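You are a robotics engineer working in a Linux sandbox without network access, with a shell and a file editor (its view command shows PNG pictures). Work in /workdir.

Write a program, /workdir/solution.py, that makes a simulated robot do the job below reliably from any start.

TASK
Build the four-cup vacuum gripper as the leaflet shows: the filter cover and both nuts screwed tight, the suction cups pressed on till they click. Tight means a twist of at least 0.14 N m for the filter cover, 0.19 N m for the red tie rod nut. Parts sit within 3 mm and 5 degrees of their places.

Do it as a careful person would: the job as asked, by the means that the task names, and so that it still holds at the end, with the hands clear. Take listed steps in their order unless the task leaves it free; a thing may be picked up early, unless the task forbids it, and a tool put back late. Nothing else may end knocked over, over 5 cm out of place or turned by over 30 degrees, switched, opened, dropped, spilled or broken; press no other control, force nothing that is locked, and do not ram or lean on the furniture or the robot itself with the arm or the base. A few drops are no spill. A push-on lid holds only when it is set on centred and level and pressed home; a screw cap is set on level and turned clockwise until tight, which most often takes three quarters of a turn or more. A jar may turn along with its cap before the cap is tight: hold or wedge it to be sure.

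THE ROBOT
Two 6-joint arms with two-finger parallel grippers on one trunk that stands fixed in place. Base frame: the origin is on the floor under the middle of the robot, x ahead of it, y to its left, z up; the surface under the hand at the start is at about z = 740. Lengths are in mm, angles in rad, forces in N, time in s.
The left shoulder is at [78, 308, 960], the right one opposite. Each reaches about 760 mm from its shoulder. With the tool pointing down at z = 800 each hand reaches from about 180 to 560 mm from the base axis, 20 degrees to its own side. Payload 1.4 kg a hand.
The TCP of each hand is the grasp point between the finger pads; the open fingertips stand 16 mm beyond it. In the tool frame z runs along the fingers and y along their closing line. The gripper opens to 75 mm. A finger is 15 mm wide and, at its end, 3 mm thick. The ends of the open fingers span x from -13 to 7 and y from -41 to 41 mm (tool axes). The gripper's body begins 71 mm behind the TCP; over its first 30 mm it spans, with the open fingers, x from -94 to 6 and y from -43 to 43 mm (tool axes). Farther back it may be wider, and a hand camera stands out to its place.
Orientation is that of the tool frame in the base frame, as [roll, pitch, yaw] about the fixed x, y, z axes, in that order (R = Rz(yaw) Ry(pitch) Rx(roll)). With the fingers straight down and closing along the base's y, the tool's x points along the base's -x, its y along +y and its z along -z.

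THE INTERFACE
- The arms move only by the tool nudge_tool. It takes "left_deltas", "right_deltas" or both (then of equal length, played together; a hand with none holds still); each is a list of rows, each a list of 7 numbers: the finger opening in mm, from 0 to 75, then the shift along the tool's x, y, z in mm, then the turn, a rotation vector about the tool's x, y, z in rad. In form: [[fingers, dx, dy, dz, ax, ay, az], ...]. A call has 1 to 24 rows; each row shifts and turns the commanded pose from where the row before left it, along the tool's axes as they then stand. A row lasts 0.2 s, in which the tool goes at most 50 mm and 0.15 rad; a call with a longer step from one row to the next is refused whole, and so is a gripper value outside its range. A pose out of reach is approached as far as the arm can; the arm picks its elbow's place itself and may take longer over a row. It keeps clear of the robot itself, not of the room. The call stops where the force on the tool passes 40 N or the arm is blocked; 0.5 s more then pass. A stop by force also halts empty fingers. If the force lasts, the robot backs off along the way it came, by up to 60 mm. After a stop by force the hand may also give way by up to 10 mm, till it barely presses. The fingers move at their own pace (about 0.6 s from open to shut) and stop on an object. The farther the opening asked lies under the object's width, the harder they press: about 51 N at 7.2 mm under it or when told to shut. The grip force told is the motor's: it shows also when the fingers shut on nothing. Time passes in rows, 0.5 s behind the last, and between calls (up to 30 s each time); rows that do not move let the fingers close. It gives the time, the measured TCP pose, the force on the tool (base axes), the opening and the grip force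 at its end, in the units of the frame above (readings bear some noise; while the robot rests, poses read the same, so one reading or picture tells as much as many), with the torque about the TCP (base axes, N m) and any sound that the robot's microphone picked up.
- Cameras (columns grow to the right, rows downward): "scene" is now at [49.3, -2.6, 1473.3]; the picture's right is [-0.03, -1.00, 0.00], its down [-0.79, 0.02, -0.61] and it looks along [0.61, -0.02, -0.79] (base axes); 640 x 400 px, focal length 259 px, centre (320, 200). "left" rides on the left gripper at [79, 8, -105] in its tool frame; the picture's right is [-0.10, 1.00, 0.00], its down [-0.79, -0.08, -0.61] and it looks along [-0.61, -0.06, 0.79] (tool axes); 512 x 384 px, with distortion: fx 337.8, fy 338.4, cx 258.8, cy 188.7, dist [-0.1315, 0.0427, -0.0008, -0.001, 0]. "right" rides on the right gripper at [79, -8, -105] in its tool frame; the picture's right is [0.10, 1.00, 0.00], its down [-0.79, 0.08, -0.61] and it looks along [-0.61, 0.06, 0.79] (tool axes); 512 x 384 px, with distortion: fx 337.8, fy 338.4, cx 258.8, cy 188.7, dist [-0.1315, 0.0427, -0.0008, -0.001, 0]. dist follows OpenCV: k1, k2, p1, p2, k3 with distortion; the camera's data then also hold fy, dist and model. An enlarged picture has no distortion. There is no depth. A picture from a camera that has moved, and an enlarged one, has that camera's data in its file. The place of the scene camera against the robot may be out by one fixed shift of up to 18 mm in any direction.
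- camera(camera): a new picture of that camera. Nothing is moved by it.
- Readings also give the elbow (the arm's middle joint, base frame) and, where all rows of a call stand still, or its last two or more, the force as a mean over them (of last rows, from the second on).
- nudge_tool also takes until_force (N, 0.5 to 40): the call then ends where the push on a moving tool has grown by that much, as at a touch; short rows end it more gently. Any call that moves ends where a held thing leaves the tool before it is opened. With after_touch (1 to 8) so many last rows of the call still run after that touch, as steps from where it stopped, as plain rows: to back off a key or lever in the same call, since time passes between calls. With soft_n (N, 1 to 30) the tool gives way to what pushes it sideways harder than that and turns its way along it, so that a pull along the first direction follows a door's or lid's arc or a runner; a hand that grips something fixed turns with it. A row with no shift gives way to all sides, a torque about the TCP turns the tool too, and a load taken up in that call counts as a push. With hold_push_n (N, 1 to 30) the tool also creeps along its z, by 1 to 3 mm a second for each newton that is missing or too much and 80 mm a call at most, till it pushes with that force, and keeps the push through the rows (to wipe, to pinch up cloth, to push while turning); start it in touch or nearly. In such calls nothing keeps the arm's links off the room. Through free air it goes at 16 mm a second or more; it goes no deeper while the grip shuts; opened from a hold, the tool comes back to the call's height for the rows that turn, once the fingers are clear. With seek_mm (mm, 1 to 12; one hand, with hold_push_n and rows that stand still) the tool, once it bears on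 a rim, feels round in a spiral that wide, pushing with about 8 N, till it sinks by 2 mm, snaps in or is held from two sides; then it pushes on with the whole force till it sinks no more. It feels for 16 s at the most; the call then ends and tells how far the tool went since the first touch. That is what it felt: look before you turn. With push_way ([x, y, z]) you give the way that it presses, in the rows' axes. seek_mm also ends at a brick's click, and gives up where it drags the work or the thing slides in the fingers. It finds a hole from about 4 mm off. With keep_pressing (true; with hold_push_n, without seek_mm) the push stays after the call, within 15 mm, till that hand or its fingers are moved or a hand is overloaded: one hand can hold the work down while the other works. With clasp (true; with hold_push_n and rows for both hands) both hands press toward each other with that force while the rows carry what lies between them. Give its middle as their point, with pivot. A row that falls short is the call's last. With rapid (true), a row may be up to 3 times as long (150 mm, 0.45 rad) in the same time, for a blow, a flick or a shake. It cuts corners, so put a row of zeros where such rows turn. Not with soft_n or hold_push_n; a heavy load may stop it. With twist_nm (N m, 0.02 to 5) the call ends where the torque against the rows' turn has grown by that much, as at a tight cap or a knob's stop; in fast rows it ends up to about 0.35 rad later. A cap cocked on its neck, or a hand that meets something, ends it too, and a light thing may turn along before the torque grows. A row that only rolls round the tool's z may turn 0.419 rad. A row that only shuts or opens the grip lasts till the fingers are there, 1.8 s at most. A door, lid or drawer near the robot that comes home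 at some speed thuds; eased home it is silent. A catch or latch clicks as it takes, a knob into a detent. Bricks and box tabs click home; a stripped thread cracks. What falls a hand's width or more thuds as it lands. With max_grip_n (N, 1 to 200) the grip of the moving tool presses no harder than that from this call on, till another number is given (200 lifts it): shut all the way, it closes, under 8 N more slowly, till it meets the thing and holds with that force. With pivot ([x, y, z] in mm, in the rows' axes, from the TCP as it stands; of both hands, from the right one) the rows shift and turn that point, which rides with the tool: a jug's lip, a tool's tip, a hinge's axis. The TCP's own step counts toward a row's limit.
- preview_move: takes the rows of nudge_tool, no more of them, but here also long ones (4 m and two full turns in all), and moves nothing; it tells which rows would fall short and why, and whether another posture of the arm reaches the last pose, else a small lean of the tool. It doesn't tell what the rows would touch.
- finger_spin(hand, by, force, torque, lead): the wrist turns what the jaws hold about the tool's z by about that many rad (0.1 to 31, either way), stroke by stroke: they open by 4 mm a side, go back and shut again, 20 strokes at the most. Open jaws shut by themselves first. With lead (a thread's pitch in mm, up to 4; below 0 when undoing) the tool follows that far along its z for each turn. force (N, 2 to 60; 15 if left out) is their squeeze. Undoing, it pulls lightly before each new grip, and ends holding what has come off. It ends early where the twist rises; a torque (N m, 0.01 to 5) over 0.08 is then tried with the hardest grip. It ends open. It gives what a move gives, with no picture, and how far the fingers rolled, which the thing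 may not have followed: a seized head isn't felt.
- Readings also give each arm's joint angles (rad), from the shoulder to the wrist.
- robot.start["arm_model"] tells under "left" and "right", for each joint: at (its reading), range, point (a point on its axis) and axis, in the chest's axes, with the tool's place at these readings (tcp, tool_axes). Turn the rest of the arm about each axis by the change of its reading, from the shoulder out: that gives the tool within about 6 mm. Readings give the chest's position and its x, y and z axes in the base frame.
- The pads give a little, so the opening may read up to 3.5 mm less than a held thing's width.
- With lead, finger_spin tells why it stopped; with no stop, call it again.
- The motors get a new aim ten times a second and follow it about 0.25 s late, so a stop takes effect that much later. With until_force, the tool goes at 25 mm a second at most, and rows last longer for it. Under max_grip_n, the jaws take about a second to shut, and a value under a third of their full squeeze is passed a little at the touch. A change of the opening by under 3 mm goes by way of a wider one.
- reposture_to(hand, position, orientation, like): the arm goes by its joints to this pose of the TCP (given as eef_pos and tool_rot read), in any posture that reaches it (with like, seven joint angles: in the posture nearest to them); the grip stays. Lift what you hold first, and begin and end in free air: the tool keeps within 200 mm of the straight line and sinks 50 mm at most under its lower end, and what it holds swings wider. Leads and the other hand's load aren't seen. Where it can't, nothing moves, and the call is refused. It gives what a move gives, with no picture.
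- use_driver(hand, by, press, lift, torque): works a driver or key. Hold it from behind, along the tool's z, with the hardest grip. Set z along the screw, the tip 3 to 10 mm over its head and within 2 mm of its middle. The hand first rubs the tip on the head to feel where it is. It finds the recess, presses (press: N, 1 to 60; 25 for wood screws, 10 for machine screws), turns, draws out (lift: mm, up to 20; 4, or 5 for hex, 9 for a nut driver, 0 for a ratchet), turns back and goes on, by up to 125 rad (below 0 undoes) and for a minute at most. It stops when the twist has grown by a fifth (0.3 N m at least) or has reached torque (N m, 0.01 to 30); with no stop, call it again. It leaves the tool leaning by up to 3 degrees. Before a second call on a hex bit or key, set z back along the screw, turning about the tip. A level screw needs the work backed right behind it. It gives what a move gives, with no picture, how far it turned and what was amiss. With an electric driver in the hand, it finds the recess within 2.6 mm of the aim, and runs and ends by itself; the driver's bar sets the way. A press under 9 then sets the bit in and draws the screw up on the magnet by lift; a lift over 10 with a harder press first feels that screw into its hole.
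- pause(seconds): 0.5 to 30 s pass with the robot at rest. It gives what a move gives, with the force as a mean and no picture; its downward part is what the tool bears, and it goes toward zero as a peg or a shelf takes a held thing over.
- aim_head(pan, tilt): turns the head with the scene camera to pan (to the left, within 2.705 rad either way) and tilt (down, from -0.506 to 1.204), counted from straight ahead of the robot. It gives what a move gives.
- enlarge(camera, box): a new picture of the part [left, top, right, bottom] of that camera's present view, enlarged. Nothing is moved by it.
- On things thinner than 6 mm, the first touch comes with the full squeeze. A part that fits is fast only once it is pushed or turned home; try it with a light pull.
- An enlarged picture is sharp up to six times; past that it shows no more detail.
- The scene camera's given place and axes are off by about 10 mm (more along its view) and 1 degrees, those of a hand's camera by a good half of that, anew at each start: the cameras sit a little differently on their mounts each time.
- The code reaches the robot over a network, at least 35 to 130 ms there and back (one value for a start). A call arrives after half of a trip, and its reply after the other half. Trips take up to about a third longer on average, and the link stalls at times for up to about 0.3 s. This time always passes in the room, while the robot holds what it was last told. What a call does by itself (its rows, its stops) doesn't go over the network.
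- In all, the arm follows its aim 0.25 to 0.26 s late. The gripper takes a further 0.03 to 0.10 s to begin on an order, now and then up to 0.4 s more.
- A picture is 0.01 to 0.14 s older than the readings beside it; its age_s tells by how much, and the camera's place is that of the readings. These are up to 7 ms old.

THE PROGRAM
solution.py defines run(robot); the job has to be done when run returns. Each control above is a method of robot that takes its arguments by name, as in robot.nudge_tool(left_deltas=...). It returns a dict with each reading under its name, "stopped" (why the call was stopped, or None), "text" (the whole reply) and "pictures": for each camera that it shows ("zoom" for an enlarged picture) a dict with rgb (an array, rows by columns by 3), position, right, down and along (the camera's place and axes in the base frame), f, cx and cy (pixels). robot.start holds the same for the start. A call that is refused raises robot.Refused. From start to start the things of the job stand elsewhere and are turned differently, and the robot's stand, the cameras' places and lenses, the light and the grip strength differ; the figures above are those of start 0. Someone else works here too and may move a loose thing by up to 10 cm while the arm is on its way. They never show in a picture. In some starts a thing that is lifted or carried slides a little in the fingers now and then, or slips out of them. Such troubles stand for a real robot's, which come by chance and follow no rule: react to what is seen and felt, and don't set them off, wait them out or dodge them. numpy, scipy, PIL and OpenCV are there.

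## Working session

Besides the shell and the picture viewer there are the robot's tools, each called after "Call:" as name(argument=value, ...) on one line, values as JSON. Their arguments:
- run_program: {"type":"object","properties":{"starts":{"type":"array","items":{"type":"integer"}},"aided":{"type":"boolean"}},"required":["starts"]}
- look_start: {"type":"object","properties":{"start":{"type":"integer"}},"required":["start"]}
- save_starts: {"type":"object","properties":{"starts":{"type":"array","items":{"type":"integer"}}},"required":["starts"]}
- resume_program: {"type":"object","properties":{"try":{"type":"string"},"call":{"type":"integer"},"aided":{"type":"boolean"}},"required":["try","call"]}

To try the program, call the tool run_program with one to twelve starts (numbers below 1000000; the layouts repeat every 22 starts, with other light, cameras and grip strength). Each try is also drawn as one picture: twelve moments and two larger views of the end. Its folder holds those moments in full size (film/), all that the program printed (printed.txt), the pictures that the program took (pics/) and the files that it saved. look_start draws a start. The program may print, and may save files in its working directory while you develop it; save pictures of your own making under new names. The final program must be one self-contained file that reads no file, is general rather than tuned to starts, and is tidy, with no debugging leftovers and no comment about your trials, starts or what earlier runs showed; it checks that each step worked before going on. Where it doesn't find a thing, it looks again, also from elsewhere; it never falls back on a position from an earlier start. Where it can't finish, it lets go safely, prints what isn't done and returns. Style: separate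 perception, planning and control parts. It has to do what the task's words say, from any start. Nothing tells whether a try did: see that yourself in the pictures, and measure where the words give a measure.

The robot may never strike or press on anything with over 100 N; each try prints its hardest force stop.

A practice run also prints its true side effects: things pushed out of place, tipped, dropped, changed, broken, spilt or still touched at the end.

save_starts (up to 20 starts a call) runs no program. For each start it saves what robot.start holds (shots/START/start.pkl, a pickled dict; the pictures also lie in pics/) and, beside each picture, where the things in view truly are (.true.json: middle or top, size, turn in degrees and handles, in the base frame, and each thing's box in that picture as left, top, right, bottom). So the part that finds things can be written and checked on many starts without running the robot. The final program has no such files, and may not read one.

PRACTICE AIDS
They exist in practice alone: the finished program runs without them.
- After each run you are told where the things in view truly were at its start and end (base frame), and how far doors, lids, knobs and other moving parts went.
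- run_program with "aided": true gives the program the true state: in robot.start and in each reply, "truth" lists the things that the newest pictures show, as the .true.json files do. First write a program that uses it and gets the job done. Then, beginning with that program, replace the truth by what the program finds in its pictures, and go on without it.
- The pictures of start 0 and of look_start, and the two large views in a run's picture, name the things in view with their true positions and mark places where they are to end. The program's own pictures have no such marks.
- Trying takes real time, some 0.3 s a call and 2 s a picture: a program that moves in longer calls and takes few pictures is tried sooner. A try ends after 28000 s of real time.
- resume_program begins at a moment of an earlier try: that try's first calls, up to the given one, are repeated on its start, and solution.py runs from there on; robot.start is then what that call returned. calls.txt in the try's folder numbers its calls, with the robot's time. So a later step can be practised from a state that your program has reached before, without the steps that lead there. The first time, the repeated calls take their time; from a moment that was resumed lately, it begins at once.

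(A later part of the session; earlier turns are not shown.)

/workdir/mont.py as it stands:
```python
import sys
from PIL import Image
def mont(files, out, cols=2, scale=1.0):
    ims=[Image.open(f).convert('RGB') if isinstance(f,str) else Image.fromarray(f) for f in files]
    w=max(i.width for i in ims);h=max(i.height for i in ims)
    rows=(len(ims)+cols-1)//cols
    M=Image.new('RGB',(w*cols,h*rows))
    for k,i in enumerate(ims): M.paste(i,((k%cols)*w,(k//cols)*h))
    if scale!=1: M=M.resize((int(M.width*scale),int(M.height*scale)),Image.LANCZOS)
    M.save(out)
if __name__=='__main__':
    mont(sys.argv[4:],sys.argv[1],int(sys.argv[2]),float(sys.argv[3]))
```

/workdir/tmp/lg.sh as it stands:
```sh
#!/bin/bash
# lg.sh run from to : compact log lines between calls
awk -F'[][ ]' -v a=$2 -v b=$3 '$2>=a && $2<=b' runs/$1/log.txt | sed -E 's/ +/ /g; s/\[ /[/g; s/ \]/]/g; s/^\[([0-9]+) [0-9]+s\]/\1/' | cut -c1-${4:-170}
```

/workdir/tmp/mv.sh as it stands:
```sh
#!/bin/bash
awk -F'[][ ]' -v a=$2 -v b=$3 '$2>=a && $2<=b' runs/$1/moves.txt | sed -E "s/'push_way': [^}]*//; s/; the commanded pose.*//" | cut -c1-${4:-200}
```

```bash
cd /workdir; ./py mont.py tmp/m.png 3 0.5 runs/022_start2/v0324_sight.jpg runs/022_start6/v0105_sight.jpg runs/022_start6/v0082_load.jpg runs/022_start6/v0103_scan.jpg; tmp/mv.sh 022_start6 104 111; tmp/mv.sh 022_start6 163 167
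```

```text
[104 182.8] nudge l 19  p [452.4, 148.8, 808.9] F [1.1, -1.0, -0.3] T [0.03, 0.06, -0.02] w 54.7 0.0 
[106 185.4] nudge l 6  p [454.6, 148.5, 794.4] F [-2.1, 0.8, 6.2] T [-0.51, -0.09, -0.13] w 55.1 1.0 
[107 186.8] nudge l 4  p [454.6, 147.6, 793.2] F [-4.0, 2.4, 12.7] T [-1.15, -0.22, -0.23] w 55.1 2.0 
[108 188.4] nudge l 5  p [455.6, 147.4, 791.5] F [-6.7, 5.4, 22.3] T [-2.01, -0.45, -0.53] w 55.5 4.0 
[109 189.3] nudge l 1 {'max_grip_n': 60.0} p [461.3, 139.9, 794.0] F [-6.65, 3.41, 21.09] T [0.0, 0.02, -0.02] w 14.1 0.1 ['stops so far: 1, the hardest at 40 N', 'stopped in row 1 (left hand): the fo
[110 190.5] nudge l 1  p [462.6, 139.3, 793.6] F [-0.12, 0.0, 0.82] T [-0.07, 0.01, 0.05] w 54.3 0.0 ['stops so far: 1, the hardest at 40 N']
[111 192.3] nudge l 6  p [459.9, 142.0, 826.2] F [-0.9, -0.8, -0.7] T [-0.04, 0.02, -0.04] w 54.3 0.2 ['stops so far: 1, the hardest at 40 N']
[163 271.7] nudge l 6  p [464.7, 130.7, 783.7] F [-0.3, -0.6, 0.4] T [-0.03, -0.02, -0.03] w 54.7 0.2 ['stops so far: 1, the hardest at 40 N']
[164 273.1] nudge l 4  p [465.7, 130.1, 780.5] F [-1.5, 1.1, 0.9] T [-0.12, -0.08, -0.03] w 54.7 0.2 ['stops so far: 1, the hardest at 40 N']
[165 274.5] nudge l 4  p [465.5, 129.7, 779.7] F [-2.0, 2.0, 4.8] T [-0.45, -0.24, -0.06] w 54.7 0.6 ['stops so far: 1, the hardest at 40 N']
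[166 276.0] nudge l 1 {'max_grip_n': 60.0} p [464.8, 128.1, 779.2] F [0.6, 0.43, 4.38] T [-0.07, 0.36, -0.02] w 37.6 55.2 ['stops so far: 1, the hardest at 40 N']
[167 278.0] nudge l 7  p [465.2, 128.8, 804.6] F [0.5, -0.6, -7.0] T [0.0, -0.03, 0.01] w 37.6 55.0 ['stops so far: 1, the hardest at 40 N']
```

View /workdir/tmp/m.png

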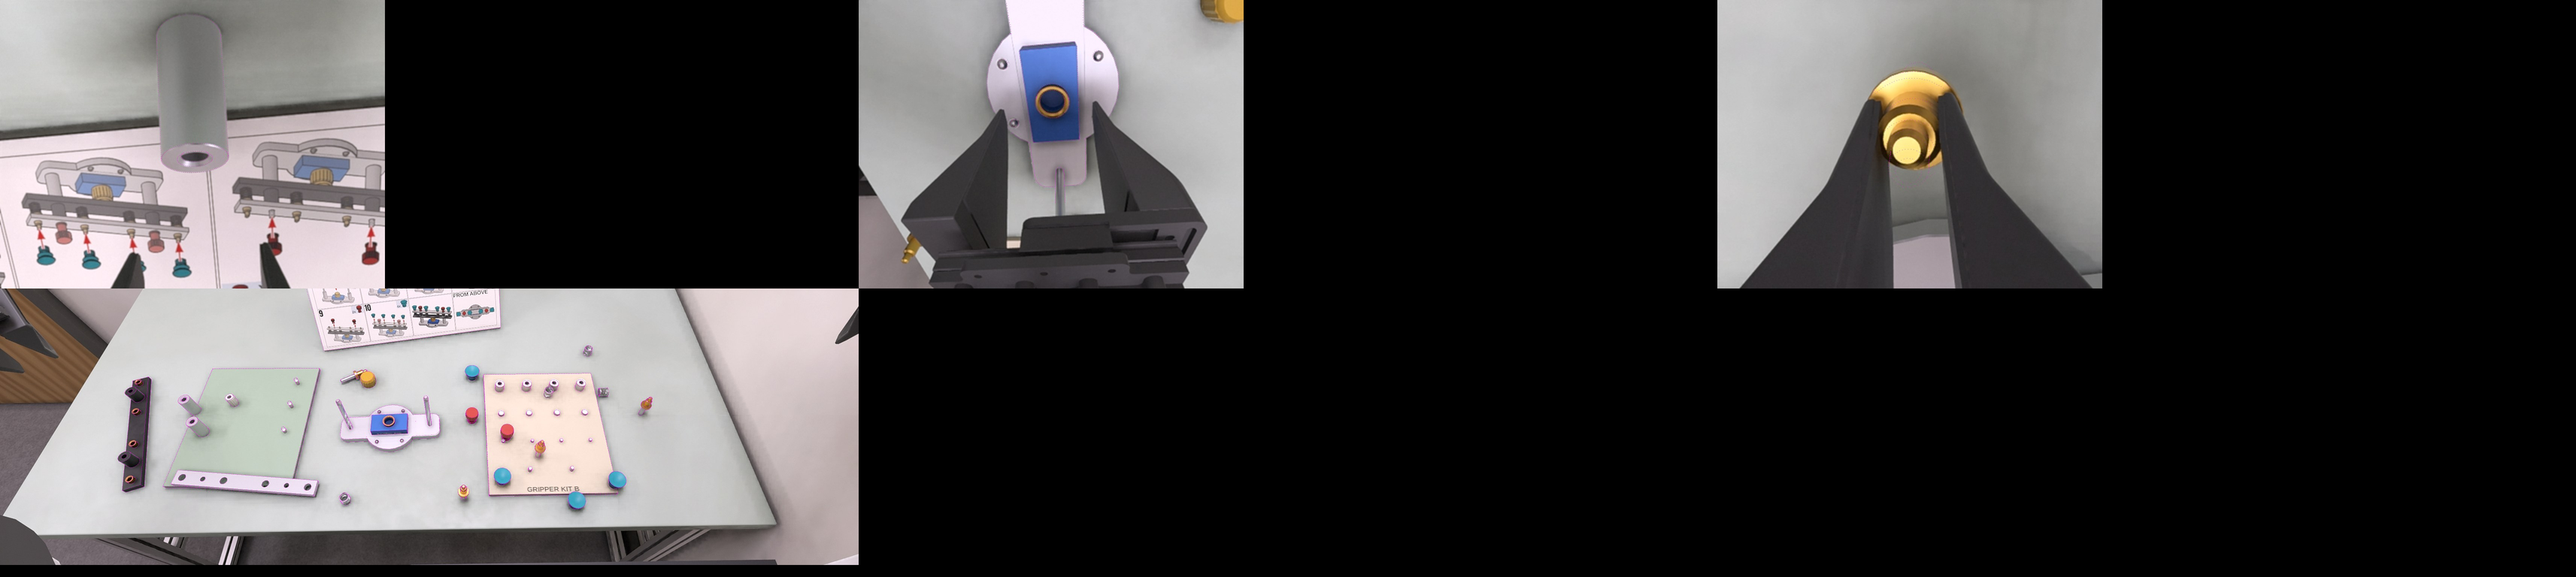

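```bash
cd /workdir; grep -h "PLAN flange" runs/022_*/log.txt | sed -E 's/ +/ /g' | cut -c1-150; tmp/lg.sh 022_start3 280 420 160
```

```text
[112 203s] PLAN flange [439.63 -33.64 796. ] r dir14 lean6 sl6 op55 > r dir90 lean6 sl6 op55 0.1 final
[108 166s] PLAN flange [509.1 109.2 796. ] l dir44 lean18 sl18 op55 > l dir-80 lean18 sl18 op55 0.1 final
[89 144s] PLAN flange [574.63 99.82 796. ] lneck 3 dir101 lean0 sl0 op41 > lneck 3 dir-55 lean0 sl0 op41 1.0 final
[75 119s] PLAN flange [542.67 147.16 796. ] l dir-50 lean18 sl18 op55 > l dir-110 lean18 sl18 op55 0.1 final
[103 174s] PLAN flange [515.85 -11.95 796. ] r dir47 lean18 sl18 op55 > r dir90 lean18 sl18 op55 0.1 final
[123 180s] PLAN flange [486.06 126.29 796.01] l dir-80 lean18 sl18 op55 > l dir-120 lean18 sl18 op55 0.1 final
[150 200s] PLAN flange [479.25 129.93 796.01] l dir-80 lean6 sl6 op55 > l dir60 lean6 sl6 op55 0.1 final
[178 232s] PLAN flange [465.29 134.49 796.01] l dir-84 lean6 sl6 op55 > l dir60 lean6 sl6 op55 0.0 final
[97 156s] PLAN flange [492.35 52.1 796. ] l dir-91 lean6 sl6 op55 > l dir60 lean6 sl6 op55 0.1 final
[112 184s] PLAN flange [529.71 44.36 796. ] l dir-90 lean30 sl30 op55 > l dir-110 lean30 sl30 op55 0.3 final
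[87 124s] PLAN flange [446.7 -7.2 796. ] l dir-89 lean18 sl18 op55 > l dir-90 lean18 sl18 op55 0.1 final
[103 168s] PLAN flange [455.47 154.34 796. ] l dir-87 lean-6 sl-6 op55 > l dir70 lean-6 sl-6 op55 0.0 final
[122 198s] PLAN flange [458.36 147.15 796. ] l dir-81 lean-6 sl-6 op55 > l dir70 lean-6 sl-6 op55 0.0 final
[141 226s] PLAN flange [462.1 139.98 796.01] l dir-77 lean-6 sl-6 op55 > l dir70 lean-6 sl-6 op55 0.0 final
[160 254s] PLAN flange [465.42 132.8 796.01] l dir-73 lean6 sl6 op55 > l dir70 lean6 sl6 op55 0.0 final
[88 120s] PLAN flange [427.63 101.09 796. ] l dir13 lean6 sl6 op55 > l dir70 lean6 sl6 op55 0.1 final
282 assembly 0.69 916 [-0.14 -0.11 -0.29] [0. -0.1 0.1] TRUE[16.8 6. 0.3] tilt0 yaw-112.0
282 VERIFY filter cover 0.9 0.87 TRUE[16.8 6. 0.5] tilt0 yaw18.0
293 TIGHTEN 9.0 [0.11 0.13 0.17 0.21 0.24 0.25 0.26 0.35] [-1.46 0.58 -1.76] [0.2 0.4 2.8] 
298 assembly 0.76 803 [-1.21 1.52 0.15] [-0. -0.1 -9.1] TRUE[18.1 6.4 -0.2] tilt0 yaw-120.0
298 VERIFY filter cover 1.4 0.86 TRUE[18. 6.4 0.1] tilt0 yaw-10.0
298 CHECKPOINT before spacer -80.0
298 PLAN spacer [522.65 556.9 762.01] l dir30 lean18 sl18 op39 > l dir0 lean18 sl18 op39 0.6 final
300 sight spacer 0.63 0.45 [1.08 -0.09 0.94] [0.3 -0.1 -0.1] TRUE[16.3 4.3 -0.9] tilt0 yaw101.0
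303 at grip [-1.6 0.56 -1.83] [-0.3 0.3 0.1]
306 SETBACK the spacer has slipped out of the fingers
317 SURVEY missing [('spacer', 1)] TRUE[17.6 6.2 -0.] tilt0 yaw-120.0
317 PLAN spacer [494.97 561.19 750.97] l dir-30 lean6 sl-84 op39 > l dir-30 lean6 sl-84 op39 4.1 stop
319 sight spacer 0.69 0.59 [2.45 -0. 1.1] [-0.3 -0.6 -0.1] TRUE[15.6 4.8 -1.8] tilt90 yaw60.0
322 at grip [-1.4 -1.11 -5.89] [-0.6 0.5 0.]
325 load 0.77 [0.32 -0.15 0.61] [-0.2 0.2 -0.4] at [-0.43 -0.15 13.84] 21.1 TRUE[15.8 3.8 -0.6] tilt90 yaw61.0
326 SETBACK the arm was stopped on its way: stopped in row 13 (left hand): the held thing left the tool; the commanded pose is now the measured one
338 SURVEY missing [('spacer', 1)] TRUE[17.6 6.2 -0.] tilt0 yaw-120.0
338 PLAN spacer [411.91 527.59 750.99] l dir-35 lean0 sl-89 op39 > l dir90 lean0 sl-90 op39 3.8 stop
340 sight spacer 0.65 0.62 [0.07 -0.65 0.63] [-0.7 -1.1 -0.6] TRUE[17.9 4.9 -1.1] tilt90 yaw55.0
343 at grip [0.79 0.42 0.09] [-0. -0.1 0.1]
346 load 0.74 [0.08 -0.09 0.55] [-0.1 0.1 0.7] at [-1.74 -0.09 10.09] 21.5 TRUE[18.5 4.4 -0.8] tilt90 yaw55.0
349 load 0.76 [-0.07 0.04 0.08] [0. -0. -0.2] at [-1.81 -0.05 10.17] 21.5 TRUE[18.5 3.7 -0.] tilt89 yaw177.0
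349 put down 0.0
356 sight spacer 0.59 0.61 [0.23 0.22 0.08] [0.5 -0. -0.2] TRUE[18.2 3.9 -0.8] tilt90 yaw-180.0
356 PLAN spacer [339.82 544.12 750.8] l dir90 lean0 sl-90 op39 > l dir-30 lean0 sl-90 op39 3.7 stop
358 sight spacer 0.54 0.63 [0.29 -0.12 -0.61] [0.1 -0. 0.1] TRUE[17.8 4. -0.2] tilt90 yaw-180.0
361 at grip [-0.71 -0.14 0.26] [-0.1 -0.1 0.1]
364 load 0.74 [-0.45 -0.13 -0.04] [0.1 -0.1 -0.5] at [-1.67 -0.13 9.6] 21.5 TRUE[18.9 4.2 0.1] tilt90 yaw-179.0
367 load 0.74 [0.06 -0.01 -0.08] [-0. 0. 0.3] at [-1.61 -0.14 9.52] 21.5 TRUE[17.6 5.5 -0.1] tilt90 yaw60.0
367 put down 0.0
374 sight spacer 0.64 0.61 [-0.45 -0.09 0.75] [-0.3 -0.5 -0.1] TRUE[18.4 4.4 -1.4] tilt90 yaw60.0
374 PLAN spacer [419.63 540.6 751.43] l dir-30 lean0 sl-91 op39 > l dir90 lean0 sl-90 op39 3.8 stop
376 sight spacer 0.62 0.63 [-0.18 1.29 -0.67] [0. 0.1 -0.] TRUE[18.5 3.1 -0.8] tilt90 yaw60.0
379 at grip [0.14 -0.3 -1.22] [-0.1 0.4 -0.1]
382 load 0.78 [-0.52 -0.14 -0.21] [0. 0. -0.1] at [-1.6 -0.14 12.67] 21.5 TRUE[18.8 4.6 -0.7] tilt90 yaw61.0
385 load 0.73 [-0.05 0.04 0.09] [0. -0.1 -0.2] at [-1.65 -0.1 12.77] 21.5 TRUE[19.6 3.4 0.5] tilt90 yaw179.0
385 put down 0.0
392 sight spacer 0.58 0.6 [-0. -0.53 0.46] [0.6 -0. -0.3] TRUE[18.6 4.9 -1.1] tilt90 yaw-180.0
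392 PLAN spacer [339.42 533.06 751.14] l dir90 lean0 sl89 op39 > l dir120 lean0 sl90 op39 3.7 stop
394 sight spacer 0.51 0.64 [-0.71 1.47 -0.38] [-0.2 0. 0.4] TRUE[19.2 3.5 -0.8] tilt90 yaw-180.0
397 at grip [-0.33 -0.09 0.97] [-0.1 -0.1 0.1]
400 load 0.45 [0.43 -0.07 -0.12] [0.1 -0.2 -0.5] at [-1.02 -0.07 8.7] 21.5 TRUE[18.8 3.8 -0.6] tilt90 yaw-179.0
402 load 0.51 [0.05 0.02 -0.] [0. 1.2 0.3] at [-0.97 -0.05 8.7] 21.5 TRUE[17.9 4.8 -1.2] tilt89 yaw-151.0
402 put down 0.0
409 sight spacer 0.46 0.58 [0.04 -0.47 2.18] [-1.6 -0.9 -0.3] TRUE[17.9 5.6 -2.4] tilt90 yaw-150.0
409 PLAN spacer [422.09 539.42 752.38] l dir120 lean0 sl-88 op39 > l dir90 lean0 sl-90 op39 3.8 stop
411 sight spacer 0.47 0.52 [0.23 0.19 0.59] [0.5 0.3 0.1] TRUE[17.7 5.4 -3.2] tilt90 yaw-150.0
414 at grip [0.18 0.89 0.63] [0.3 -0.2 -0.2]
417 load 0.62 [-1.32 -0.02 1.9] [0. -0.6 -0.3] at [-3.62 -0.02 12.88] 21.5 TRUE[18.3 4. -1.4] tilt90 yaw-149.0
419 load 0.66 [-0.11 0.07 0.14] [0. -0.1 -0.4] at [-3.73 0.05 13.02] 21.5 TRUE[19.3 3.4 -0.9] tilt89 yaw179.0
419 put down 0.0
```

```bash
cd /workdir; tmp/lg.sh 022_start5 455 510 150; echo ...; tmp/lg.sh 022_start5 1195 1250 150; echo; tmp/lg.sh 022_start18 74 175 150
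```

```text
456 before 0 0 [0.74 0.75 4.42] [0.1 -0.3 0.1]
457 tap [2.76 1.65 6.88] [0.5 -0.7 0.1] [0.0, 0.0, 3.1]
458 seek [3.77 1.22 5.58] [3.9 -4.6 0.2] [0.7, 0.2, 7.1] 
461 assembly 0.74 886 [1.21 -0.99 -0.97] [-0.2 0.1 -0.] TRUE[-14.6 -11.3 1.] tilt0 yaw-96.0
462 load 0.48 [-0.01 0.1 0.01] [-0. 0.1 0.] at [0.47 0.71 7.61] 17.3 TRUE[-13.6 -10. 1.7] tilt8 yaw-10.0
465 before 0 0 [-0.5 0.18 2.82] [-0. 0. 0.2]
466 tap [2.62 2.01 6.48] [0.5 -0.7 0.1] [-0.4, -0.7, 2.5]
467 seek [3.72 1.07 5.27] [3.7 -4.4 -0.5] [-1.1, 0.6, 6.6] 
470 assembly 0.74 887 [-0.15 -0.13 -1.01] [-0.2 0.1 0.] TRUE[-14.5 -11.3 1.] tilt0 yaw-96.0
471 load 0.48 [-0.02 -0.23 0.] [-0. 0. 0.] at [0.46 0.48 7.61] 17.3 TRUE[-13.5 -9.9 1.8] tilt7 yaw-10.0
474 before 2 0 [-0.17 -0.09 2.32] [-0.2 0.1 -0.]
475 tap [2.66 1.82 6.5] [0.2 -0.6 -0.1] [-0.1, -1.3, 1.7]
476 seek [3.93 0.95 4.77] [3.9 -4.5 0.7] [-1.3, 1.1, 5.2] 
479 assembly 0.74 868 [0.45 -0.68 -1.15] [-0.3 0.1 -0.] TRUE[-14.9 -10.7 1.2] tilt0 yaw-96.0
480 load 0.48 [0.01 -0.05 -0.] [-0. 0. 0.] at [0.46 0.44 7.61] 17.3 TRUE[-14. -9.4 1.8] tilt5 yaw-10.0
483 before -2 0 [0.92 0.52 4.19] [-0.1 -0.1 -0.1]
484 tap [3.16 2.21 6.16] [0.5 -0.8 0.1] [-1.7, -1.9, 3.0]
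485 seek [2.65 1.92 5.24] [3.6 -4.1 -0.2] [0.4, -0.1, 5.6] 
488 assembly 0.73 881 [-0.7 1.3 -0.75] [-0.2 0.1 0.2] TRUE[-14.2 -11.9 0.7] tilt0 yaw-96.0
489 load 0.47 [0. 0.08 0.] [-0. 0. 0.] at [0.47 0.52 7.61] 17.3 TRUE[-13.4 -10.9 1.9] tilt6 yaw-10.0
492 before 0 2 [0.77 0.9 3.25] [0. -0.1 0.1]
493 tap [3.3 2.04 6.12] [0.7 -0.7 -0.2] [-1.5, -0.7, 3.8]
494 seek [3.64 0.7 4.88] [4.5 -3.7 0.1] [-0.8, 1.3, 7.2] 
497 assembly 0.74 898 [0.66 -0.81 -1.01] [-0.2 0.1 -0.] TRUE[-14.8 -11.1 1.] tilt0 yaw-96.0
498 load 0.46 [0.1 0.13 -0.01] [-0. -0.1 0.] at [0.56 0.64 7.6] 17.3 TRUE[-13.6 -9.9 1.5] tilt8 yaw-10.0
501 before 0 -2 [0.91 -0.39 2.43] [-0.1 0.1 -0.1]
502 tap [1.77 1.96 6.4] [0.4 -0.6 0.1] [-0.7, -0.9, 3.1]
503 seek [2.7 0.74 5.2] [3.8 -5. 0.1] [-0.6, -0.2, 6.8] 
505 SETBACK the spring does not go into its place
508 load 0.51 [-3.78 0.07 0.02] [0. -0. -0.] at [-3.21 0.71 7.62] 17.3 TRUE[-14.1 -11.9 -0.4] tilt2 yaw64.0
508 put down 0.44134879212572287
...
1197 assembly 0.78 736 [0.33 -0.01 -0.02] [0. -0. -0.1] TRUE[-14.2 -13.1 0.] tilt0 yaw-100.0
1197 VERIFY suction cup 0.1 0.83 
1197 CHECKPOINT before suction cup -120.0
1197 PLAN suction cup [327.36 -416.2 760.46] r dir0 lean0 sl0 op49 > r dir45 lean0 sl0 op49 1.1 stop
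1199 sight suction cup 0.78 0.94 [0.4 -0.71 -0.15] [-0. 0.2 0.] 
1202 at grip [0.69 0.15 0.05] [-0.2 -0.1 0.1]
1205 load 0.73 [-0.25 0.05 0.29] [-0.3 0.9 -0.] at [-2.74 0.05 8.64] 30.2 
1207 load 0.72 [0.01 0. -0.02] [-0. -0. 0.] at [-2.73 0.05 8.62] 30.2 
1207 put down 0.0
1214 sight suction cup 0.84 0.94 [-0.03 -0. -0.62] [-0.3 0.3 0.] 
1214 PLAN suction cup [260.02 -79.62 751.88] l dir-120 lean0 sl0 op49 > l dir-120 lean0 sl0 op49 0.1 final
1217 sight suction cup 0.78 0.95 [0.01 -0.97 0.57] [0.2 -0.2 -0.] 
1220 at grip [0.82 0.86 -39.09] [0.2 0.1 -0.1]
1221 width 0.0 32
1223 SETBACK the fingers missed the suction cup
1241 SURVEY missing [] TRUE[-15.1 -12.6 -0.] tilt0 yaw-100.0
1241 PLAN suction cup [260.01 -81.02 752.47] l dir-120 lean0 sl0 op49 > l dir-120 lean0 sl0 op49 0.1 final
1243 sight suction cup 0.79 0.94 [0.68 0.61 0.5] [-0. -0.1 0.] 
1246 at grip [-0.63 1.78 -37.7] [0.3 0.2 0.]
1247 width 0.0 32
1249 SETBACK the fingers missed the suction cup

74 SURVEY missing [] TRUE[-18.9 -6. 0.] tilt0 yaw-134.0
74 CHECKPOINT ready
74 SITE [370. 100. 740.] 90 ['filter cover']
74 PLAN filter cover [363.13 110.66 751.79] l dir0 lean0 sl0 op48 > l dir-120 lean0 sl0 op48 1.0 final
76 sight filter cover 0.77 0.88 [0.22 -0.74 -0.09] [0.1 -0. -0.] TRUE[-17.3 -4.9 0.3] tilt0 yaw12.0
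79 at grip [-1.48 1.24 -1.58] [-0. 0. -0.2]
82 load 0.8 [0.42 0.03 -0.16] [0. 0.3 0.] at [-0.51 0.03 9.] 31.0 TRUE[-17.1 -4. -0.] tilt1 yaw12.0
85 load 0.86 [0.02 -0. -0.02] [-0.1 0. 0.] at [-0.49 0.03 8.98] 31.0 TRUE[-18. -3.6 0.1] tilt1 yaw-108.0
85 put down 0.0
92 sight filter cover 0.0 0.0 [272.34 -949.85 0.] [0. 0. 120.1] TRUE[-233. 894.2 4.2] tilt90 yaw67.0
92 SETBACK the filter cover is not where it was
103 SURVEY missing [] TRUE[-18.8 -6. 0.] tilt0 yaw-134.0
103 SITE [370. 100. 740.] 90 []
103 PLAN flange [515.85 -11.95 796.] r dir47 lean18 sl18 op55 > r dir90 lean18 sl18 op55 0.1 final
105 sight flange 0.77 0.72 [-0.24 -0.16 -0.5] [-0. -0.1 -0.2] TRUE[-18.5 -5.9 0.5] tilt0 yaw-134.0
108 at grip [0.16 0.38 0.81] [0.2 -0. 0.]
111 load 0.66 [0.42 0.11 -0.23] [0. -0.3 0.2] at [-1.33 0.11 8.51] 37.9 TRUE[-19.7 -5.5 -1.7] tilt1 yaw-134.0
113 load 0.7 [0.12 -0.06 -0.09] [0. 0.1 -0.1] at [-1.21 0.05 8.42] 37.9 TRUE[-18.1 -5.3 -0.9] tilt1 yaw-91.0
113 put down 0.0
120 sight flange 0.7 0.67 [0.13 0.53 -0.06] [-0.1 -0.2 0.] TRUE[-18.3 -5.1 0.1] tilt0 yaw-90.0
120 CHECKPOINT before filter element 0.0
120 PLAN filter element [283.2 303.67 760.98] l dir0 lean0 sl0 op33 > l dir0 lean0 sl0 op33 0.0 final
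123 sight filter element 0.83 0.45 [0.04 -0.9 -0.29] [-0. -0.2 -0.] TRUE[-16.2 -4.8 0.3] tilt0 yaw158.0
126 at grip [-1.03 0.37 0.06] [-0.2 0.1 0.1]
129 load 0.96 [-0.28 -0.06 0.58] [0.3 -0.2 -0.] at [-1.13 -0.06 9.34] 15.7 TRUE[-16.4 -5.5 0.8] tilt1 yaw158.0
131 assembly 0.76 813 [-1.41 -1.06 -0.07] [-0. -0.2 -0.] TRUE[-16.9 -4. 0.1] tilt0 yaw-90.0
133 assembly 0.74 791 [0.22 -0.03 0.03] [-0. -0.2 0.] TRUE[-17.1 -4. -0.] tilt0 yaw-90.0
134 load 0.95 [0.08 0.01 -0.11] [0. 0.1 0.] at [-1.05 -0.05 9.22] 15.7 TRUE[-16.9 -4.2 0.6] tilt0 yaw159.0
137 before 0 0 [0.69 -1.02 2.66] [0.2 -0.1 0.1]
138 tap [0.13 0.03 9.35] [0.2 -0.2 0.] [-0.2, 1.0, 0.9]
139 SHORT filter element 0.0 [-0.21 0.41 -0.6] [0. -0.3 -0.3] [0.1, 0.3, 1.9]
143 assembly 0.75 855 [-0.22 0.37 0.23] [-0.1 -0.1 0.1] TRUE[-16.9 -4.4 -0.2] tilt0 yaw-90.0
143 VERIFY filter element -0.9 0.92 TRUE[-17. -4.4 -0.2] tilt0 yaw158.0
143 CHECKPOINT before filter cover 0.0
143 PLAN filter cover [324.63 -121.9 755.95] l dir-173 lean-27 sl62 op59 > l dir-75 lean54 sl54 op48 4.5 stop
146 sight filter cover 0.78 0.84 [-0.22 -0.74 2.56] [0.3 0.7 0.2] TRUE[-18.4 -4.3 -2.7] tilt90 yaw67.0
149 at grip [-0.56 -0.69 -42.18] [0.4 -0.1 -0.1]
150 width 0.0 31.5
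152 SETBACK the fingers missed the filter cover
164 SURVEY missing [] TRUE[-17.5 -5.2 -0.] tilt0 yaw-90.0
164 PLAN filter cover [324.67 -121.92 755.94] l dir-173 lean-27 sl62 op59 > l dir-75 lean54 sl54 op48 4.3 stop
167 sight filter cover 0.8 0.85 [-0.07 -1.03 2.55] [0.3 0.7 0.2] TRUE[-18.6 -4. -2.6] tilt90 yaw67.0
170 at grip [-0.9 -0.52 -40.78] [0.4 0. 0.2]
171 width 0.0 31.5
173 SETBACK the fingers missed the filter cover
```

```bash
cd /workdir; tmp/mv.sh 022_start5 1215 1222 330; echo; tmp/mv.sh 022_start18 83 92 260;  tmp/mv.sh 022_start18 144 150 330; tmp/lg.sh 022_start5 440 456 150; grep -c . runs/022_start18/log.txt; tmp/lg.sh 022_start17 40 60 200;  tmp/mv.sh 022_start17 50 60 200
```

```text
[1215 2247.1] nudge r 16  p [307.2, -452.8, 1150.0] F [0.2, 0.1, 0.2] T [0.02, -0.01, -0.01] w 49.3 0.1 
[1216 2252.6] nudge l 24  p [241.3, -88.7, 813.9] F [0.7, -0.1, 0.5] T [0.03, 0.0, -0.01] w 49.0 0.1 
[1218 2254.0] nudge l 5  p [241.5, -88.2, 810.5] F [-0.3, -0.2, 0.1] T [0.01, -0.01, -0.04] w 49.0 0.1 ["left hand out of reach, approached as far as the arm can: row 2 (row 2: the arm would meet the robot's body; short by 7.0 mm and 0.0 rad)"]
[1219 2255.0] nudge l 6  p [241.5, -88.2, 810.5] F [-0.9, -0.8, 1.2] T [0.01, 0.01, -0.01] w 49.0 0.0 ["left hand out of reach, approached as far as the arm can: row 2 (row 2: the arm would meet the robot's body; short by 7.0 mm and 0.0 rad)"]
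[1220 2256.0] nudge l 8  p [241.5, -88.2, 810.4] F [-1.1, -0.3, 0.3] T [0.01, -0.03, 0.02] w 49.0 0.1 ["left hand out of reach, approached as far as the arm can: row 2 (row 2: the arm would meet the robot's body; short by 5.0 mm and 0.0 rad)"]
[1221 2259.0] nudge l 1 {'max_grip_n': 20.0} p [241.3, -87.1, 806.8] F [-0.13, 0.18, -0.05] T [0.02, -0.03, -0.01] w 0.0 32.1 
[1222 2260.0] nudge l 1  p [243.5, -88.7, 808.1] F [-0.21, 0.83, 0.26] T [-0.03, -0.02, 0.04] w 49.0 0.0 

[83 157.2] nudge l 24  p [246.5, -77.5, 856.6] F [0.6, -1.7, 0.6] T [0.03, -0.02, 0.01] w 31.0 21.0 
[84 158.6] nudge l 5  p [238.0, -89.5, 806.2] F [-0.8, 0.2, 0.3] T [0.01, -0.01, 0.0] w 31.0 21.5 ["left hand out of reach, approached as far as the arm can: row 4 (row 4: the arm would meet the robot's body; short by 9.0 mm and 0.0 rad)"]
[86 160.1] nudge l 6  p [238.2, -89.3, 806.3] F [0.0, 0.6, 0.2] T [-0.01, -0.01, -0.05] w 31.0 21.0 ["left hand out of reach, approached as far as the arm can: row 2 (row 2: the arm would meet the robot's body; short by 7.0 mm and 0.0 rad)"]
[87 161.1] nudge l 7  p [238.1, -89.3, 806.3] F [-0.2, 0.3, 0.9] T [-0.03, 0.0, -0.01] w 31.0 20.6 ["left hand out of reach, approached as far as the arm can: row 2 (row 2: the arm would meet the robot's body; short by 6.0 mm and 0.0 rad)"]
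[88 162.1] nudge l 8  p [238.1, -89.3, 806.3] F [0.1, 0.3, 0.0] T [0.01, 0.03, -0.04] w 31.0 21.3 ["left hand out of reach, approached as far as the arm can: row 2 (row 2: the arm would meet the robot's body; short by 6.0 mm and 0.0 rad)"]
[89 164.3] nudge l 8  p [239.3, -87.9, 840.6] F [0.3, -1.0, 0.1] T [-0.01, -0.01, 0.0] w 31.0 21.5 
[90 165.3] nudge l 1  p [239.2, -88.1, 840.7] F [0.34, 0.07, -0.56] T [-0.01, 0.01, 0.02] w 49.0 0.0 
[91 167.1] nudge l 6  p [239.4, -87.4, 881.2] F [-1.4, 3.2, -0.2] T [-0.04, 0.03, -0.02] w 49.0 0.0 
[144 253.8] nudge l 24  p [301.5, -120.8, 881.5] F [0.3, -1.0, -0.1] T [-0.02, -0.01, 0.03] w 58.7 0.0 
[145 255.4] nudge l 5  p [291.2, -137.2, 822.6] F [0.5, -0.5, -1.2] T [0.02, 0.0, 0.01] w 58.7 0.0 
[147 257.0] nudge l 5  p [290.1, -137.1, 815.9] F [-0.1, 0.6, 0.9] T [-0.01, 0.02, -0.01] w 54.7 0.1 ["left hand out of reach, approached as far as the arm can: row 3 (row 3: the arm would meet the robot's body; short by 6.0 mm and 0.0 rad)"]
[148 257.9] nudge l 4  p [290.1, -137.1, 815.9] F [-0.6, 0.5, -0.1] T [-0.01, -0.01, 0.03] w 54.7 0.0 ["left hand out of reach, approached as far as the arm can: row 1 (row 1: the arm would meet the robot's body; short by 5.0 mm and 0.0 rad)"]
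[149 258.9] nudge l 9  p [290.0, -137.1, 815.9] F [-0.3, 0.7, 0.1] T [-0.01, -0.01, 0.0] w 54.7 0.0 ["left hand out of reach, approached as far as the arm can: row 2 (row 2: the arm would meet the robot's body; short by 5.0 mm and 0.0 rad)"]
[150 262.1] nudge l 1 {'max_grip_n': 20.0} p [291.5, -136.0, 812.8] F [0.05, 0.03, -0.11] T [-0.01, -0.04, 0.0] w 0.0 3.2 
442 sight spring 0.56 0.52 [-0.9 0.88 -0.48] [0. 0.1 -0.] TRUE[-17.2 -14.3 0.5] tilt0 yaw-56.0
445 at grip [-0.97 -0.2 -0.79] [0.3 0.4 0.1]
448 load 0.49 [0.88 0.41 -0.01] [-0. 0. 0.] at [0.42 0.41 7.59] 17.3 TRUE[-15.1 -14.2 0.9] tilt1 yaw-56.0
450 assembly 0.77 926 [0.42 0.7 -0.89] [-0.1 0. 0.2] TRUE[-13.6 -12.5 0.9] tilt0 yaw-96.0
452 assembly 0.76 900 [-0.28 -0.25 -1.17] [-0.2 0. 0.1] TRUE[-13.3 -12.3 1.2] tilt0 yaw-96.0
453 load 0.46 [0.06 0.2 0.] [-0. 0.1 0.] at [0.48 0.61 7.6] 17.3 TRUE[-12.9 -10.7 1.4] tilt1 yaw-11.0
456 before 0 0 [0.74 0.75 4.42] [0.1 -0.3 0.1]
66
44 calibrated 9 [2.76 3.13 4.03 2.77 2.41 1.65 2.92 1.96 1.67]
59 SETBACK no clear way for the arm was found
59 SETBACK no clear way for the arm was found
59 SETBACK no clear way for the arm was found
59 SETBACK no clear way for the arm was found
59 SETBACK no clear way for the arm was found
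[52 84.8] nudge r 14  p [316.7, 43.7, 878.9] F [0.3, -0.9, 0.9] T [0.02, 0.02, 0.01] w 75.0 0.0 
[53 86.0] nudge r 1  p [316.7, 43.9, 878.6] F [-0.23, -0.2, 0.04] T [-0.03, -0.01, 0.0] w 19.7 0.1 
[55 87.1] nudge r 1  p [317.4, 43.2, 878.4] F [0.2, 0.81, -0.08] T [0.02, 0.03, -0.03] w 75.0 0.2 
[58 91.2] nudge r 11  p [461.1, -48.3, 889.9] F [2.1, 0.1, -0.4] T [-0.02, -0.01, 0.04] w 75.0 0.0 
```

```bash
cd /workdir; grep -h -o -E "(row [0-9]+[^']*(short|itself|clear|reach)[^']*)" runs/022_*/moves.txt | sed -E 's/[0-9]+(\.[0-9]+)?/N/g' | sort | uniq -c | sort -rn | head -20; ls runs/022_start5; grep -n "1218\|1219\|1220" runs/022_start5/calls.txt | cut -c1-400
```

```text
      2 row N (row N: joint N at its end (N is at the shoulder); short by N mm and N rad)
calls.txt
film
film.png
log.txt
moves.txt
pics
printed.txt
solution.py
state_0087.pkl
state_0104.pkl
state_0127.pkl
state_0154.pkl
state_0280.pkl
state_0304.pkl
state_0326.pkl
state_0367.pkl
state_0393.pkl
state_0416.pkl
state_0439.pkl
state_0555.pkl
state_0577.pkl
state_0601.pkl
state_0697.pkl
state_0784.pkl
state_0806.pkl
state_0853.pkl
state_0977.pkl
state_1005.pkl
state_1132.pkl
state_1165.pkl
state_1197.pkl
v0019_scan.jpg
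v0019_scan.pkl
v0087_scan.jpg
v0087_scan.pkl
v0089_sight.jpg
v0089_sight.pkl
v0095_load.jpg
v0095_load.pkl
v0097_load.jpg
v0097_load.pkl
v0104_sight.jpg
v0104_sight.pkl
v0106_sight.jpg
v0106_sight.pkl
v0112_load.jpg
v0112_load.pkl
v0114_assembly.jpg
v0114_assembly.pkl
v0116_assembly.jpg
v0116_assembly.pkl
v0117_load.jpg
v0117_load.pkl
v0127_assembly.jpg
v0127_assembly.pkl
v0127_verify.jpg
v0127_verify.pkl
v0129_sight.jpg
v0129_sight.pkl
v0135_load.jpg
v0135_load.pkl
v0138_assembly.jpg
v0138_assembly.pkl
v0140_assembly.jpg
v0140_assembly.pkl
v0141_load.jpg
v0141_load.pkl
v0154_assembly.jpg
v0154_assembly.pkl
v0154_verify.jpg
v0154_verify.pkl
v0156_assembly.jpg
v0156_assembly.pkl
v0158_assembly.jpg
v0158_assembly.pkl
v0160_assembly.jpg
v0160_assembly.pkl
v0160_verify.jpg
v0160_verify.pkl
v0167_assembly.jpg
v0167_assembly.pkl
v0167_verify.jpg
v0167_verify.pkl
v0174_assembly.jpg
v0174_assembly.pkl
v0174_verify.jpg
v0174_verify.pkl
v0181_assembly.jpg
v0181_assembly.pkl
v0181_verify.jpg
v0181_verify.pkl
v0188_assembly.jpg
v0188_assembly.pkl
v0188_verify.jpg
v0188_verify.pkl
v0195_assembly.jpg
v0195_assembly.pkl
v0195_verify.jpg
v0195_verify.pkl
v0202_assembly.jpg
v0202_assembly.pkl
v0202_verify.jpg
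v0202_verify.pkl
v0209_assembly.jpg
v0209_assembly.pkl
v0209_verify.jpg
v0209_verify.pkl
v0216_assembly.jpg
v0216_assembly.pkl
v0216_verify.jpg
v0216_verify.pkl
v0222_assembly.jpg
v0222_assembly.pkl
v0222_verify.jpg
v0222_verify.pkl
v0229_assembly.jpg
v0229_assembly.pkl
v0229_verify.jpg
v0229_verify.pkl
v0235_assembly.jpg
v0235_assembly.pkl
v0235_verify.jpg
v0235_verify.pkl
v0242_assembly.jpg
v0242_assembly.pkl
v0242_verify.jpg
v0242_verify.pkl
v0248_assembly.jpg
v0248_assembly.pkl
v0248_verify.jpg
v0248_verify.pkl
v0254_assembly.jpg
v0254_assembly.pkl
v0254_verify.jpg
v0254_verify.pkl
v0260_assembly.jpg
v0260_assembly.pkl
v0260_verify.jpg
v0260_verify.pkl
v0266_assembly.jpg
v0266_assembly.pkl
v0266_verify.jpg
v0266_verify.pkl
v0280_assembly.jpg
v0280_assembly.pkl
v0280_verify.jpg
v0280_verify.pkl
v0282_sight.jpg
v0282_sight.pkl
v0288_load.jpg
v0288_load.pkl
v0291_assembly.jpg
v0291_assembly.pkl
v0293_assembly.jpg
v0293_assembly.pkl
v0294_load.jpg
v0294_load.pkl
v0304_assembly.jpg
v0304_assembly.pkl
v0304_verify.jpg
v0304_verify.pkl
v0306_sight.jpg
v0306_sight.pkl
v0312_load.jpg
v0312_load.pkl
v0314_assembly.jpg
v0314_assembly.pkl
v0316_assembly.jpg
v0316_assembly.pkl
v0317_load.jpg
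v0317_load.pkl
v0326_assembly.jpg
v0326_assembly.pkl
v0326_verify.jpg
v0326_verify.pkl
v0328_sight.jpg
v0328_sight.pkl
v0346_scan.jpg
v0346_scan.pkl
v0348_sight.jpg
v0348_sight.pkl
v0354_load.jpg
v0354_load.pkl
v0356_assembly.jpg
v0356_assembly.pkl
v0357_load.jpg
v0357_load.pkl
v0367_assembly.jpg
v0367_assembly.pkl
v0367_verify.jpg
v0367_verify.pkl
v0370_sight.jpg
v0370_sight.pkl
v0376_load.jpg
v0376_load.pkl
v0379_assembly.jpg
v0379_assembly.pkl
v0381_assembly.jpg
v0381_assembly.pkl
v0382_load.jpg
v0382_load.pkl
v0393_assembly.jpg
v0393_assembly.pkl
v0393_verify.jpg
v0393_verify.pkl
v0395_sight.jpg
v0395_sight.pkl
v0401_load.jpg
v0401_load.pkl
v0404_assembly.jpg
v0404_assembly.pkl
v0406_assembly.jpg
v0406_assembly.pkl
v0407_load.jpg
v0407_load.pkl
v0416_assembly.jpg
v0416_assembly.pkl
v0416_verify.jpg
v0416_verify.pkl
v0418_sight.jpg
v0418_sight.pkl
v0424_load.jpg
v0424_load.pkl
v0427_assembly.jpg
v0427_assembly.pkl
v0429_assembly.jpg
v0429_assembly.pkl
v0430_load.jpg
v0430_load.pkl
v0439_assembly.jpg
v0439_assembly.pkl
v0439_verify.jpg
v0439_verify.pkl
v0442_sight.jpg
v0442_sight.pkl
v0448_load.jpg
v0448_load.pkl
v0450_assembly.jpg
v0450_assembly.pkl
v0452_assembly.jpg
v0452_assembly.pkl
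v0453_load.jpg
v0453_load.pkl
v0461_assembly.jpg
v0461_assembly.pkl
v0462_load.jpg
v0462_load.pkl
v0470_assembly.jpg
v0470_assembly.pkl
v0471_load.jpg
v0471_load.pkl
v0479_assembly.jpg
v0479_assembly.pkl
v0480_load.jpg
v0480_load.pkl
v0488_assembly.jpg
v0488_assembly.pkl
v0489_load.jpg
v0489_load.pkl
v0497_assembly.jpg
v0497_assembly.pkl
v0498_load.jpg
v0498_load.pkl
v0508_load.jpg
v0508_load.pkl
v0515_sight.jpg
v0515_sight.pkl
v0533_scan.jpg
v0533_scan.pkl
v0535_sight.jpg
v0535_sight.pkl
v0541_load.jpg
v0541_load.pkl
v0543_assembly.jpg
v0543_assembly.pkl
v0545_assembly.jpg
v0545_assembly.pkl
v0546_load.jpg
v0546_load.pkl
v0555_assembly.jpg
v0555_assembly.pkl
v0555_verify.jpg
v0555_verify.pkl
v0557_sight.jpg
v0557_sight.pkl
v0563_load.jpg
v0563_load.pkl
v0565_assembly.jpg
v0565_assembly.pkl
v0567_assembly.jpg
v0567_assembly.pkl
v0568_load.jpg
v0568_load.pkl
v0577_assembly.jpg
v0577_assembly.pkl
v0577_verify.jpg
v0577_verify.pkl
v0579_sight.jpg
v0579_sight.pkl
v0585_load.jpg
v0585_load.pkl
v0588_assembly.jpg
v0588_assembly.pkl
v0590_assembly.jpg
v0590_assembly.pkl
v0591_load.jpg
v0591_load.pkl
v0601_assembly.jpg
v0601_assembly.pkl
v0601_verify.jpg
v0601_verify.pkl
v0604_sight.jpg
v0604_sight.pkl
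v0622_scan.jpg
v0622_scan.pkl
v0624_sight.jpg
v0624_sight.pkl
v0648_scan.jpg
v0648_scan.pkl
v0650_sight.jpg
v0650_sight.pkl
v0674_scan.jpg
v0674_scan.pkl
v0676_sight.jpg
v0676_sight.pkl
v0682_load.jpg
v0682_load.pkl
v0684_assembly.jpg
v0684_assembly.pkl
v0686_assembly.jpg
v0686_assembly.pkl
v0687_load.jpg
v0687_load.pkl
v0697_assembly.jpg
v0697_assembly.pkl
v0697_verify.jpg
v0697_verify.pkl
v0700_sight.jpg
v0700_sight.pkl
v0706_load.jpg
v0706_load.pkl
v0709_load.jpg
v0709_load.pkl
v0716_sight.jpg
v0716_sight.pkl
v0718_sight.jpg
v0718_sight.pkl
v0724_load.jpg
v0724_load.pkl
v0727_load.jpg
v0727_load.pkl
v0734_sight.jpg
v0734_sight.pkl
v0736_sight.jpg
v0736_sight.pkl
v0760_scan.jpg
v0760_scan.pkl
v0763_sight.jpg
v0763_sight.pkl
v0769_load.jpg
v0769_load.pkl
v0772_assembly.jpg
v0772_assembly.pkl
v0774_assembly.jpg
v0774_assembly.pkl
v0775_load.jpg
v0775_load.pkl
v0784_assembly.jpg
v0784_assembly.pkl
v0784_verify.jpg
v0784_verify.pkl
v0787_sight.jpg
v0787_sight.pkl
v0793_load.jpg
v0793_load.pkl
v0795_assembly.jpg
v0795_assembly.pkl
v0796_load.jpg
v0796_load.pkl
v0806_assembly.jpg
v0806_assembly.pkl
v0806_verify.jpg
v0806_verify.pkl
v0809_sight.jpg
v0809_sight.pkl
v0815_load.jpg
v0815_load.pkl
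v0817_load.jpg
v0817_load.pkl
v0824_sight.jpg
v0824_sight.pkl
v0827_sight.jpg
v0827_sight.pkl
v0833_load.jpg
v0833_load.pkl
v0836_assembly.jpg
v0836_assembly.pkl
v0838_assembly.jpg
v0838_assembly.pkl
v0839_load.jpg
v0839_load.pkl
v0853_assembly.jpg
v0853_assembly.pkl
v0853_verify.jpg
v0853_verify.pkl
v0855_assembly.jpg
v0855_assembly.pkl
v0857_assembly.jpg
v0857_assembly.pkl
v0859_assembly.jpg
v0859_assembly.pkl
v0859_verify.jpg
v0859_verify.pkl
v0866_assembly.jpg
v0866_assembly.pkl
v0866_verify.jpg
v0866_verify.pkl
v0873_assembly.jpg
v0873_assembly.pkl
v0873_verify.jpg
v0873_verify.pkl
v0880_assembly.jpg
v0880_assembly.pkl
v0880_verify.jpg
v0880_verify.pkl
v0887_assembly.jpg
v0887_assembly.pkl
v0887_verify.jpg
v0887_verify.pkl
v0893_assembly.jpg
v0893_assembly.pkl
v0893_verify.jpg
v0893_verify.pkl
v0900_assembly.jpg
v0900_assembly.pkl
v0900_verify.jpg
v0900_verify.pkl
v0907_assembly.jpg
v0907_assembly.pkl
v0907_verify.jpg
v0907_verify.pkl
v0914_assembly.jpg
v0914_assembly.pkl
v0914_verify.jpg
v0914_verify.pkl
v0920_assembly.jpg
v0920_assembly.pkl
v0920_verify.jpg
v0920_verify.pkl
v0927_assembly.jpg
v0927_assembly.pkl
v0927_verify.jpg
v0927_verify.pkl
v0934_assembly.jpg
v0934_assembly.pkl
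v0934_verify.jpg
v0934_verify.pkl
v0941_assembly.jpg
v0941_assembly.pkl
v0941_verify.jpg
v0941_verify.pkl
v0947_assembly.jpg
v0947_assembly.pkl
v0947_verify.jpg
v0947_verify.pkl
v0954_assembly.jpg
v0954_assembly.pkl
v0954_verify.jpg
v0954_verify.pkl
v0960_assembly.jpg
v0960_assembly.pkl
v0960_verify.jpg
v0960_verify.pkl
v0977_assembly.jpg
v0977_assembly.pkl
v0977_verify.jpg
v0977_verify.pkl
v0980_sight.jpg
v0980_sight.pkl
v0986_load.jpg
v0986_load.pkl
v0988_assembly.jpg
v0988_assembly.pkl
v0990_assembly.jpg
v0990_assembly.pkl
v0991_load.jpg
v0991_load.pkl
v1005_assembly.jpg
v1005_assembly.pkl
v1005_verify.jpg
v1005_verify.pkl
v1007_assembly.jpg
v1007_assembly.pkl
v1009_assembly.jpg
v1009_assembly.pkl
v1011_assembly.jpg
v1011_assembly.pkl
v1011_verify.jpg
v1011_verify.pkl
v1018_assembly.jpg
v1018_assembly.pkl
v1018_verify.jpg
v1018_verify.pkl
v1025_assembly.jpg
v1025_assembly.pkl
v1025_verify.jpg
v1025_verify.pkl
v1031_assembly.jpg
v1031_assembly.pkl
v1031_verify.jpg
v1031_verify.pkl
v1037_assembly.jpg
v1037_assembly.pkl
v1037_verify.jpg
v1037_verify.pkl
v1043_assembly.jpg
v1043_assembly.pkl
v1043_verify.jpg
v1043_verify.pkl
v1049_assembly.jpg
v1049_assembly.pkl
v1049_verify.jpg
v1049_verify.pkl
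v1056_assembly.jpg
v1056_assembly.pkl
v1056_verify.jpg
v1056_verify.pkl
v1062_assembly.jpg
v1062_assembly.pkl
v1062_verify.jpg
v1062_verify.pkl
v1068_assembly.jpg
v1068_assembly.pkl
v1068_verify.jpg
v1068_verify.pkl
v1075_assembly.jpg
v1075_assembly.pkl
v1075_verify.jpg
v1075_verify.pkl
v1082_assembly.jpg
v1082_assembly.pkl
v1082_verify.jpg
v1082_verify.pkl
v1089_assembly.jpg
v1089_assembly.pkl
v1089_verify.jpg
v1089_verify.pkl
v1096_assembly.jpg
v1096_assembly.pkl
v1096_verify.jpg
v1096_verify.pkl
v1103_assembly.jpg
v1103_assembly.pkl
v1103_verify.jpg
v1103_verify.pkl
v1109_assembly.jpg
v1109_assembly.pkl
v1109_verify.jpg
v1109_verify.pkl
v1116_assembly.jpg
v1116_assembly.pkl
v1116_verify.jpg
v1116_verify.pkl
v1132_assembly.jpg
v1132_assembly.pkl
v1132_verify.jpg
v1132_verify.pkl
v1136_sight.jpg
v1136_sight.pkl
v1142_load.jpg
v1142_load.pkl
v1144_assembly.jpg
v1144_assembly.pkl
v1146_assembly.jpg
v1146_assembly.pkl
v1147_load.jpg
v1147_load.pkl
v1165_assembly.jpg
v1165_assembly.pkl
v1165_verify.jpg
v1165_verify.pkl
v1168_sight.jpg
v1168_sight.pkl
v1174_load.jpg
v1174_load.pkl
v1176_assembly.jpg
v1176_assembly.pkl
v1178_assembly.jpg
v1178_assembly.pkl
v1179_load.jpg
v1179_load.pkl
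v1197_assembly.jpg
v1197_assembly.pkl
v1197_verify.jpg
v1197_verify.pkl
v1199_sight.jpg
v1199_sight.pkl
v1205_load.jpg
v1205_load.pkl
v1207_load.jpg
v1207_load.pkl
v1214_sight.jpg
v1214_sight.pkl
v1217_sight.jpg
v1217_sight.pkl
v1241_scan.jpg
v1241_scan.pkl
v1243_sight.jpg
v1243_sight.pkl
v1267_scan.jpg
v1267_scan.pkl
v1269_sight.jpg
v1269_sight.pkl
v1293_scan.jpg
v1293_scan.pkl
v1295_sight.jpg
v1295_sight.pkl
v1319_scan.jpg
v1319_scan.pkl
v1321_sight.jpg
v1321_sight.pkl
707:707 1219.7 s nudge_tool
1218:1218 2254.0 s nudge_tool
1219:1219 2255.0 s nudge_tool
1220:1220 2256.0 s nudge_tool
```

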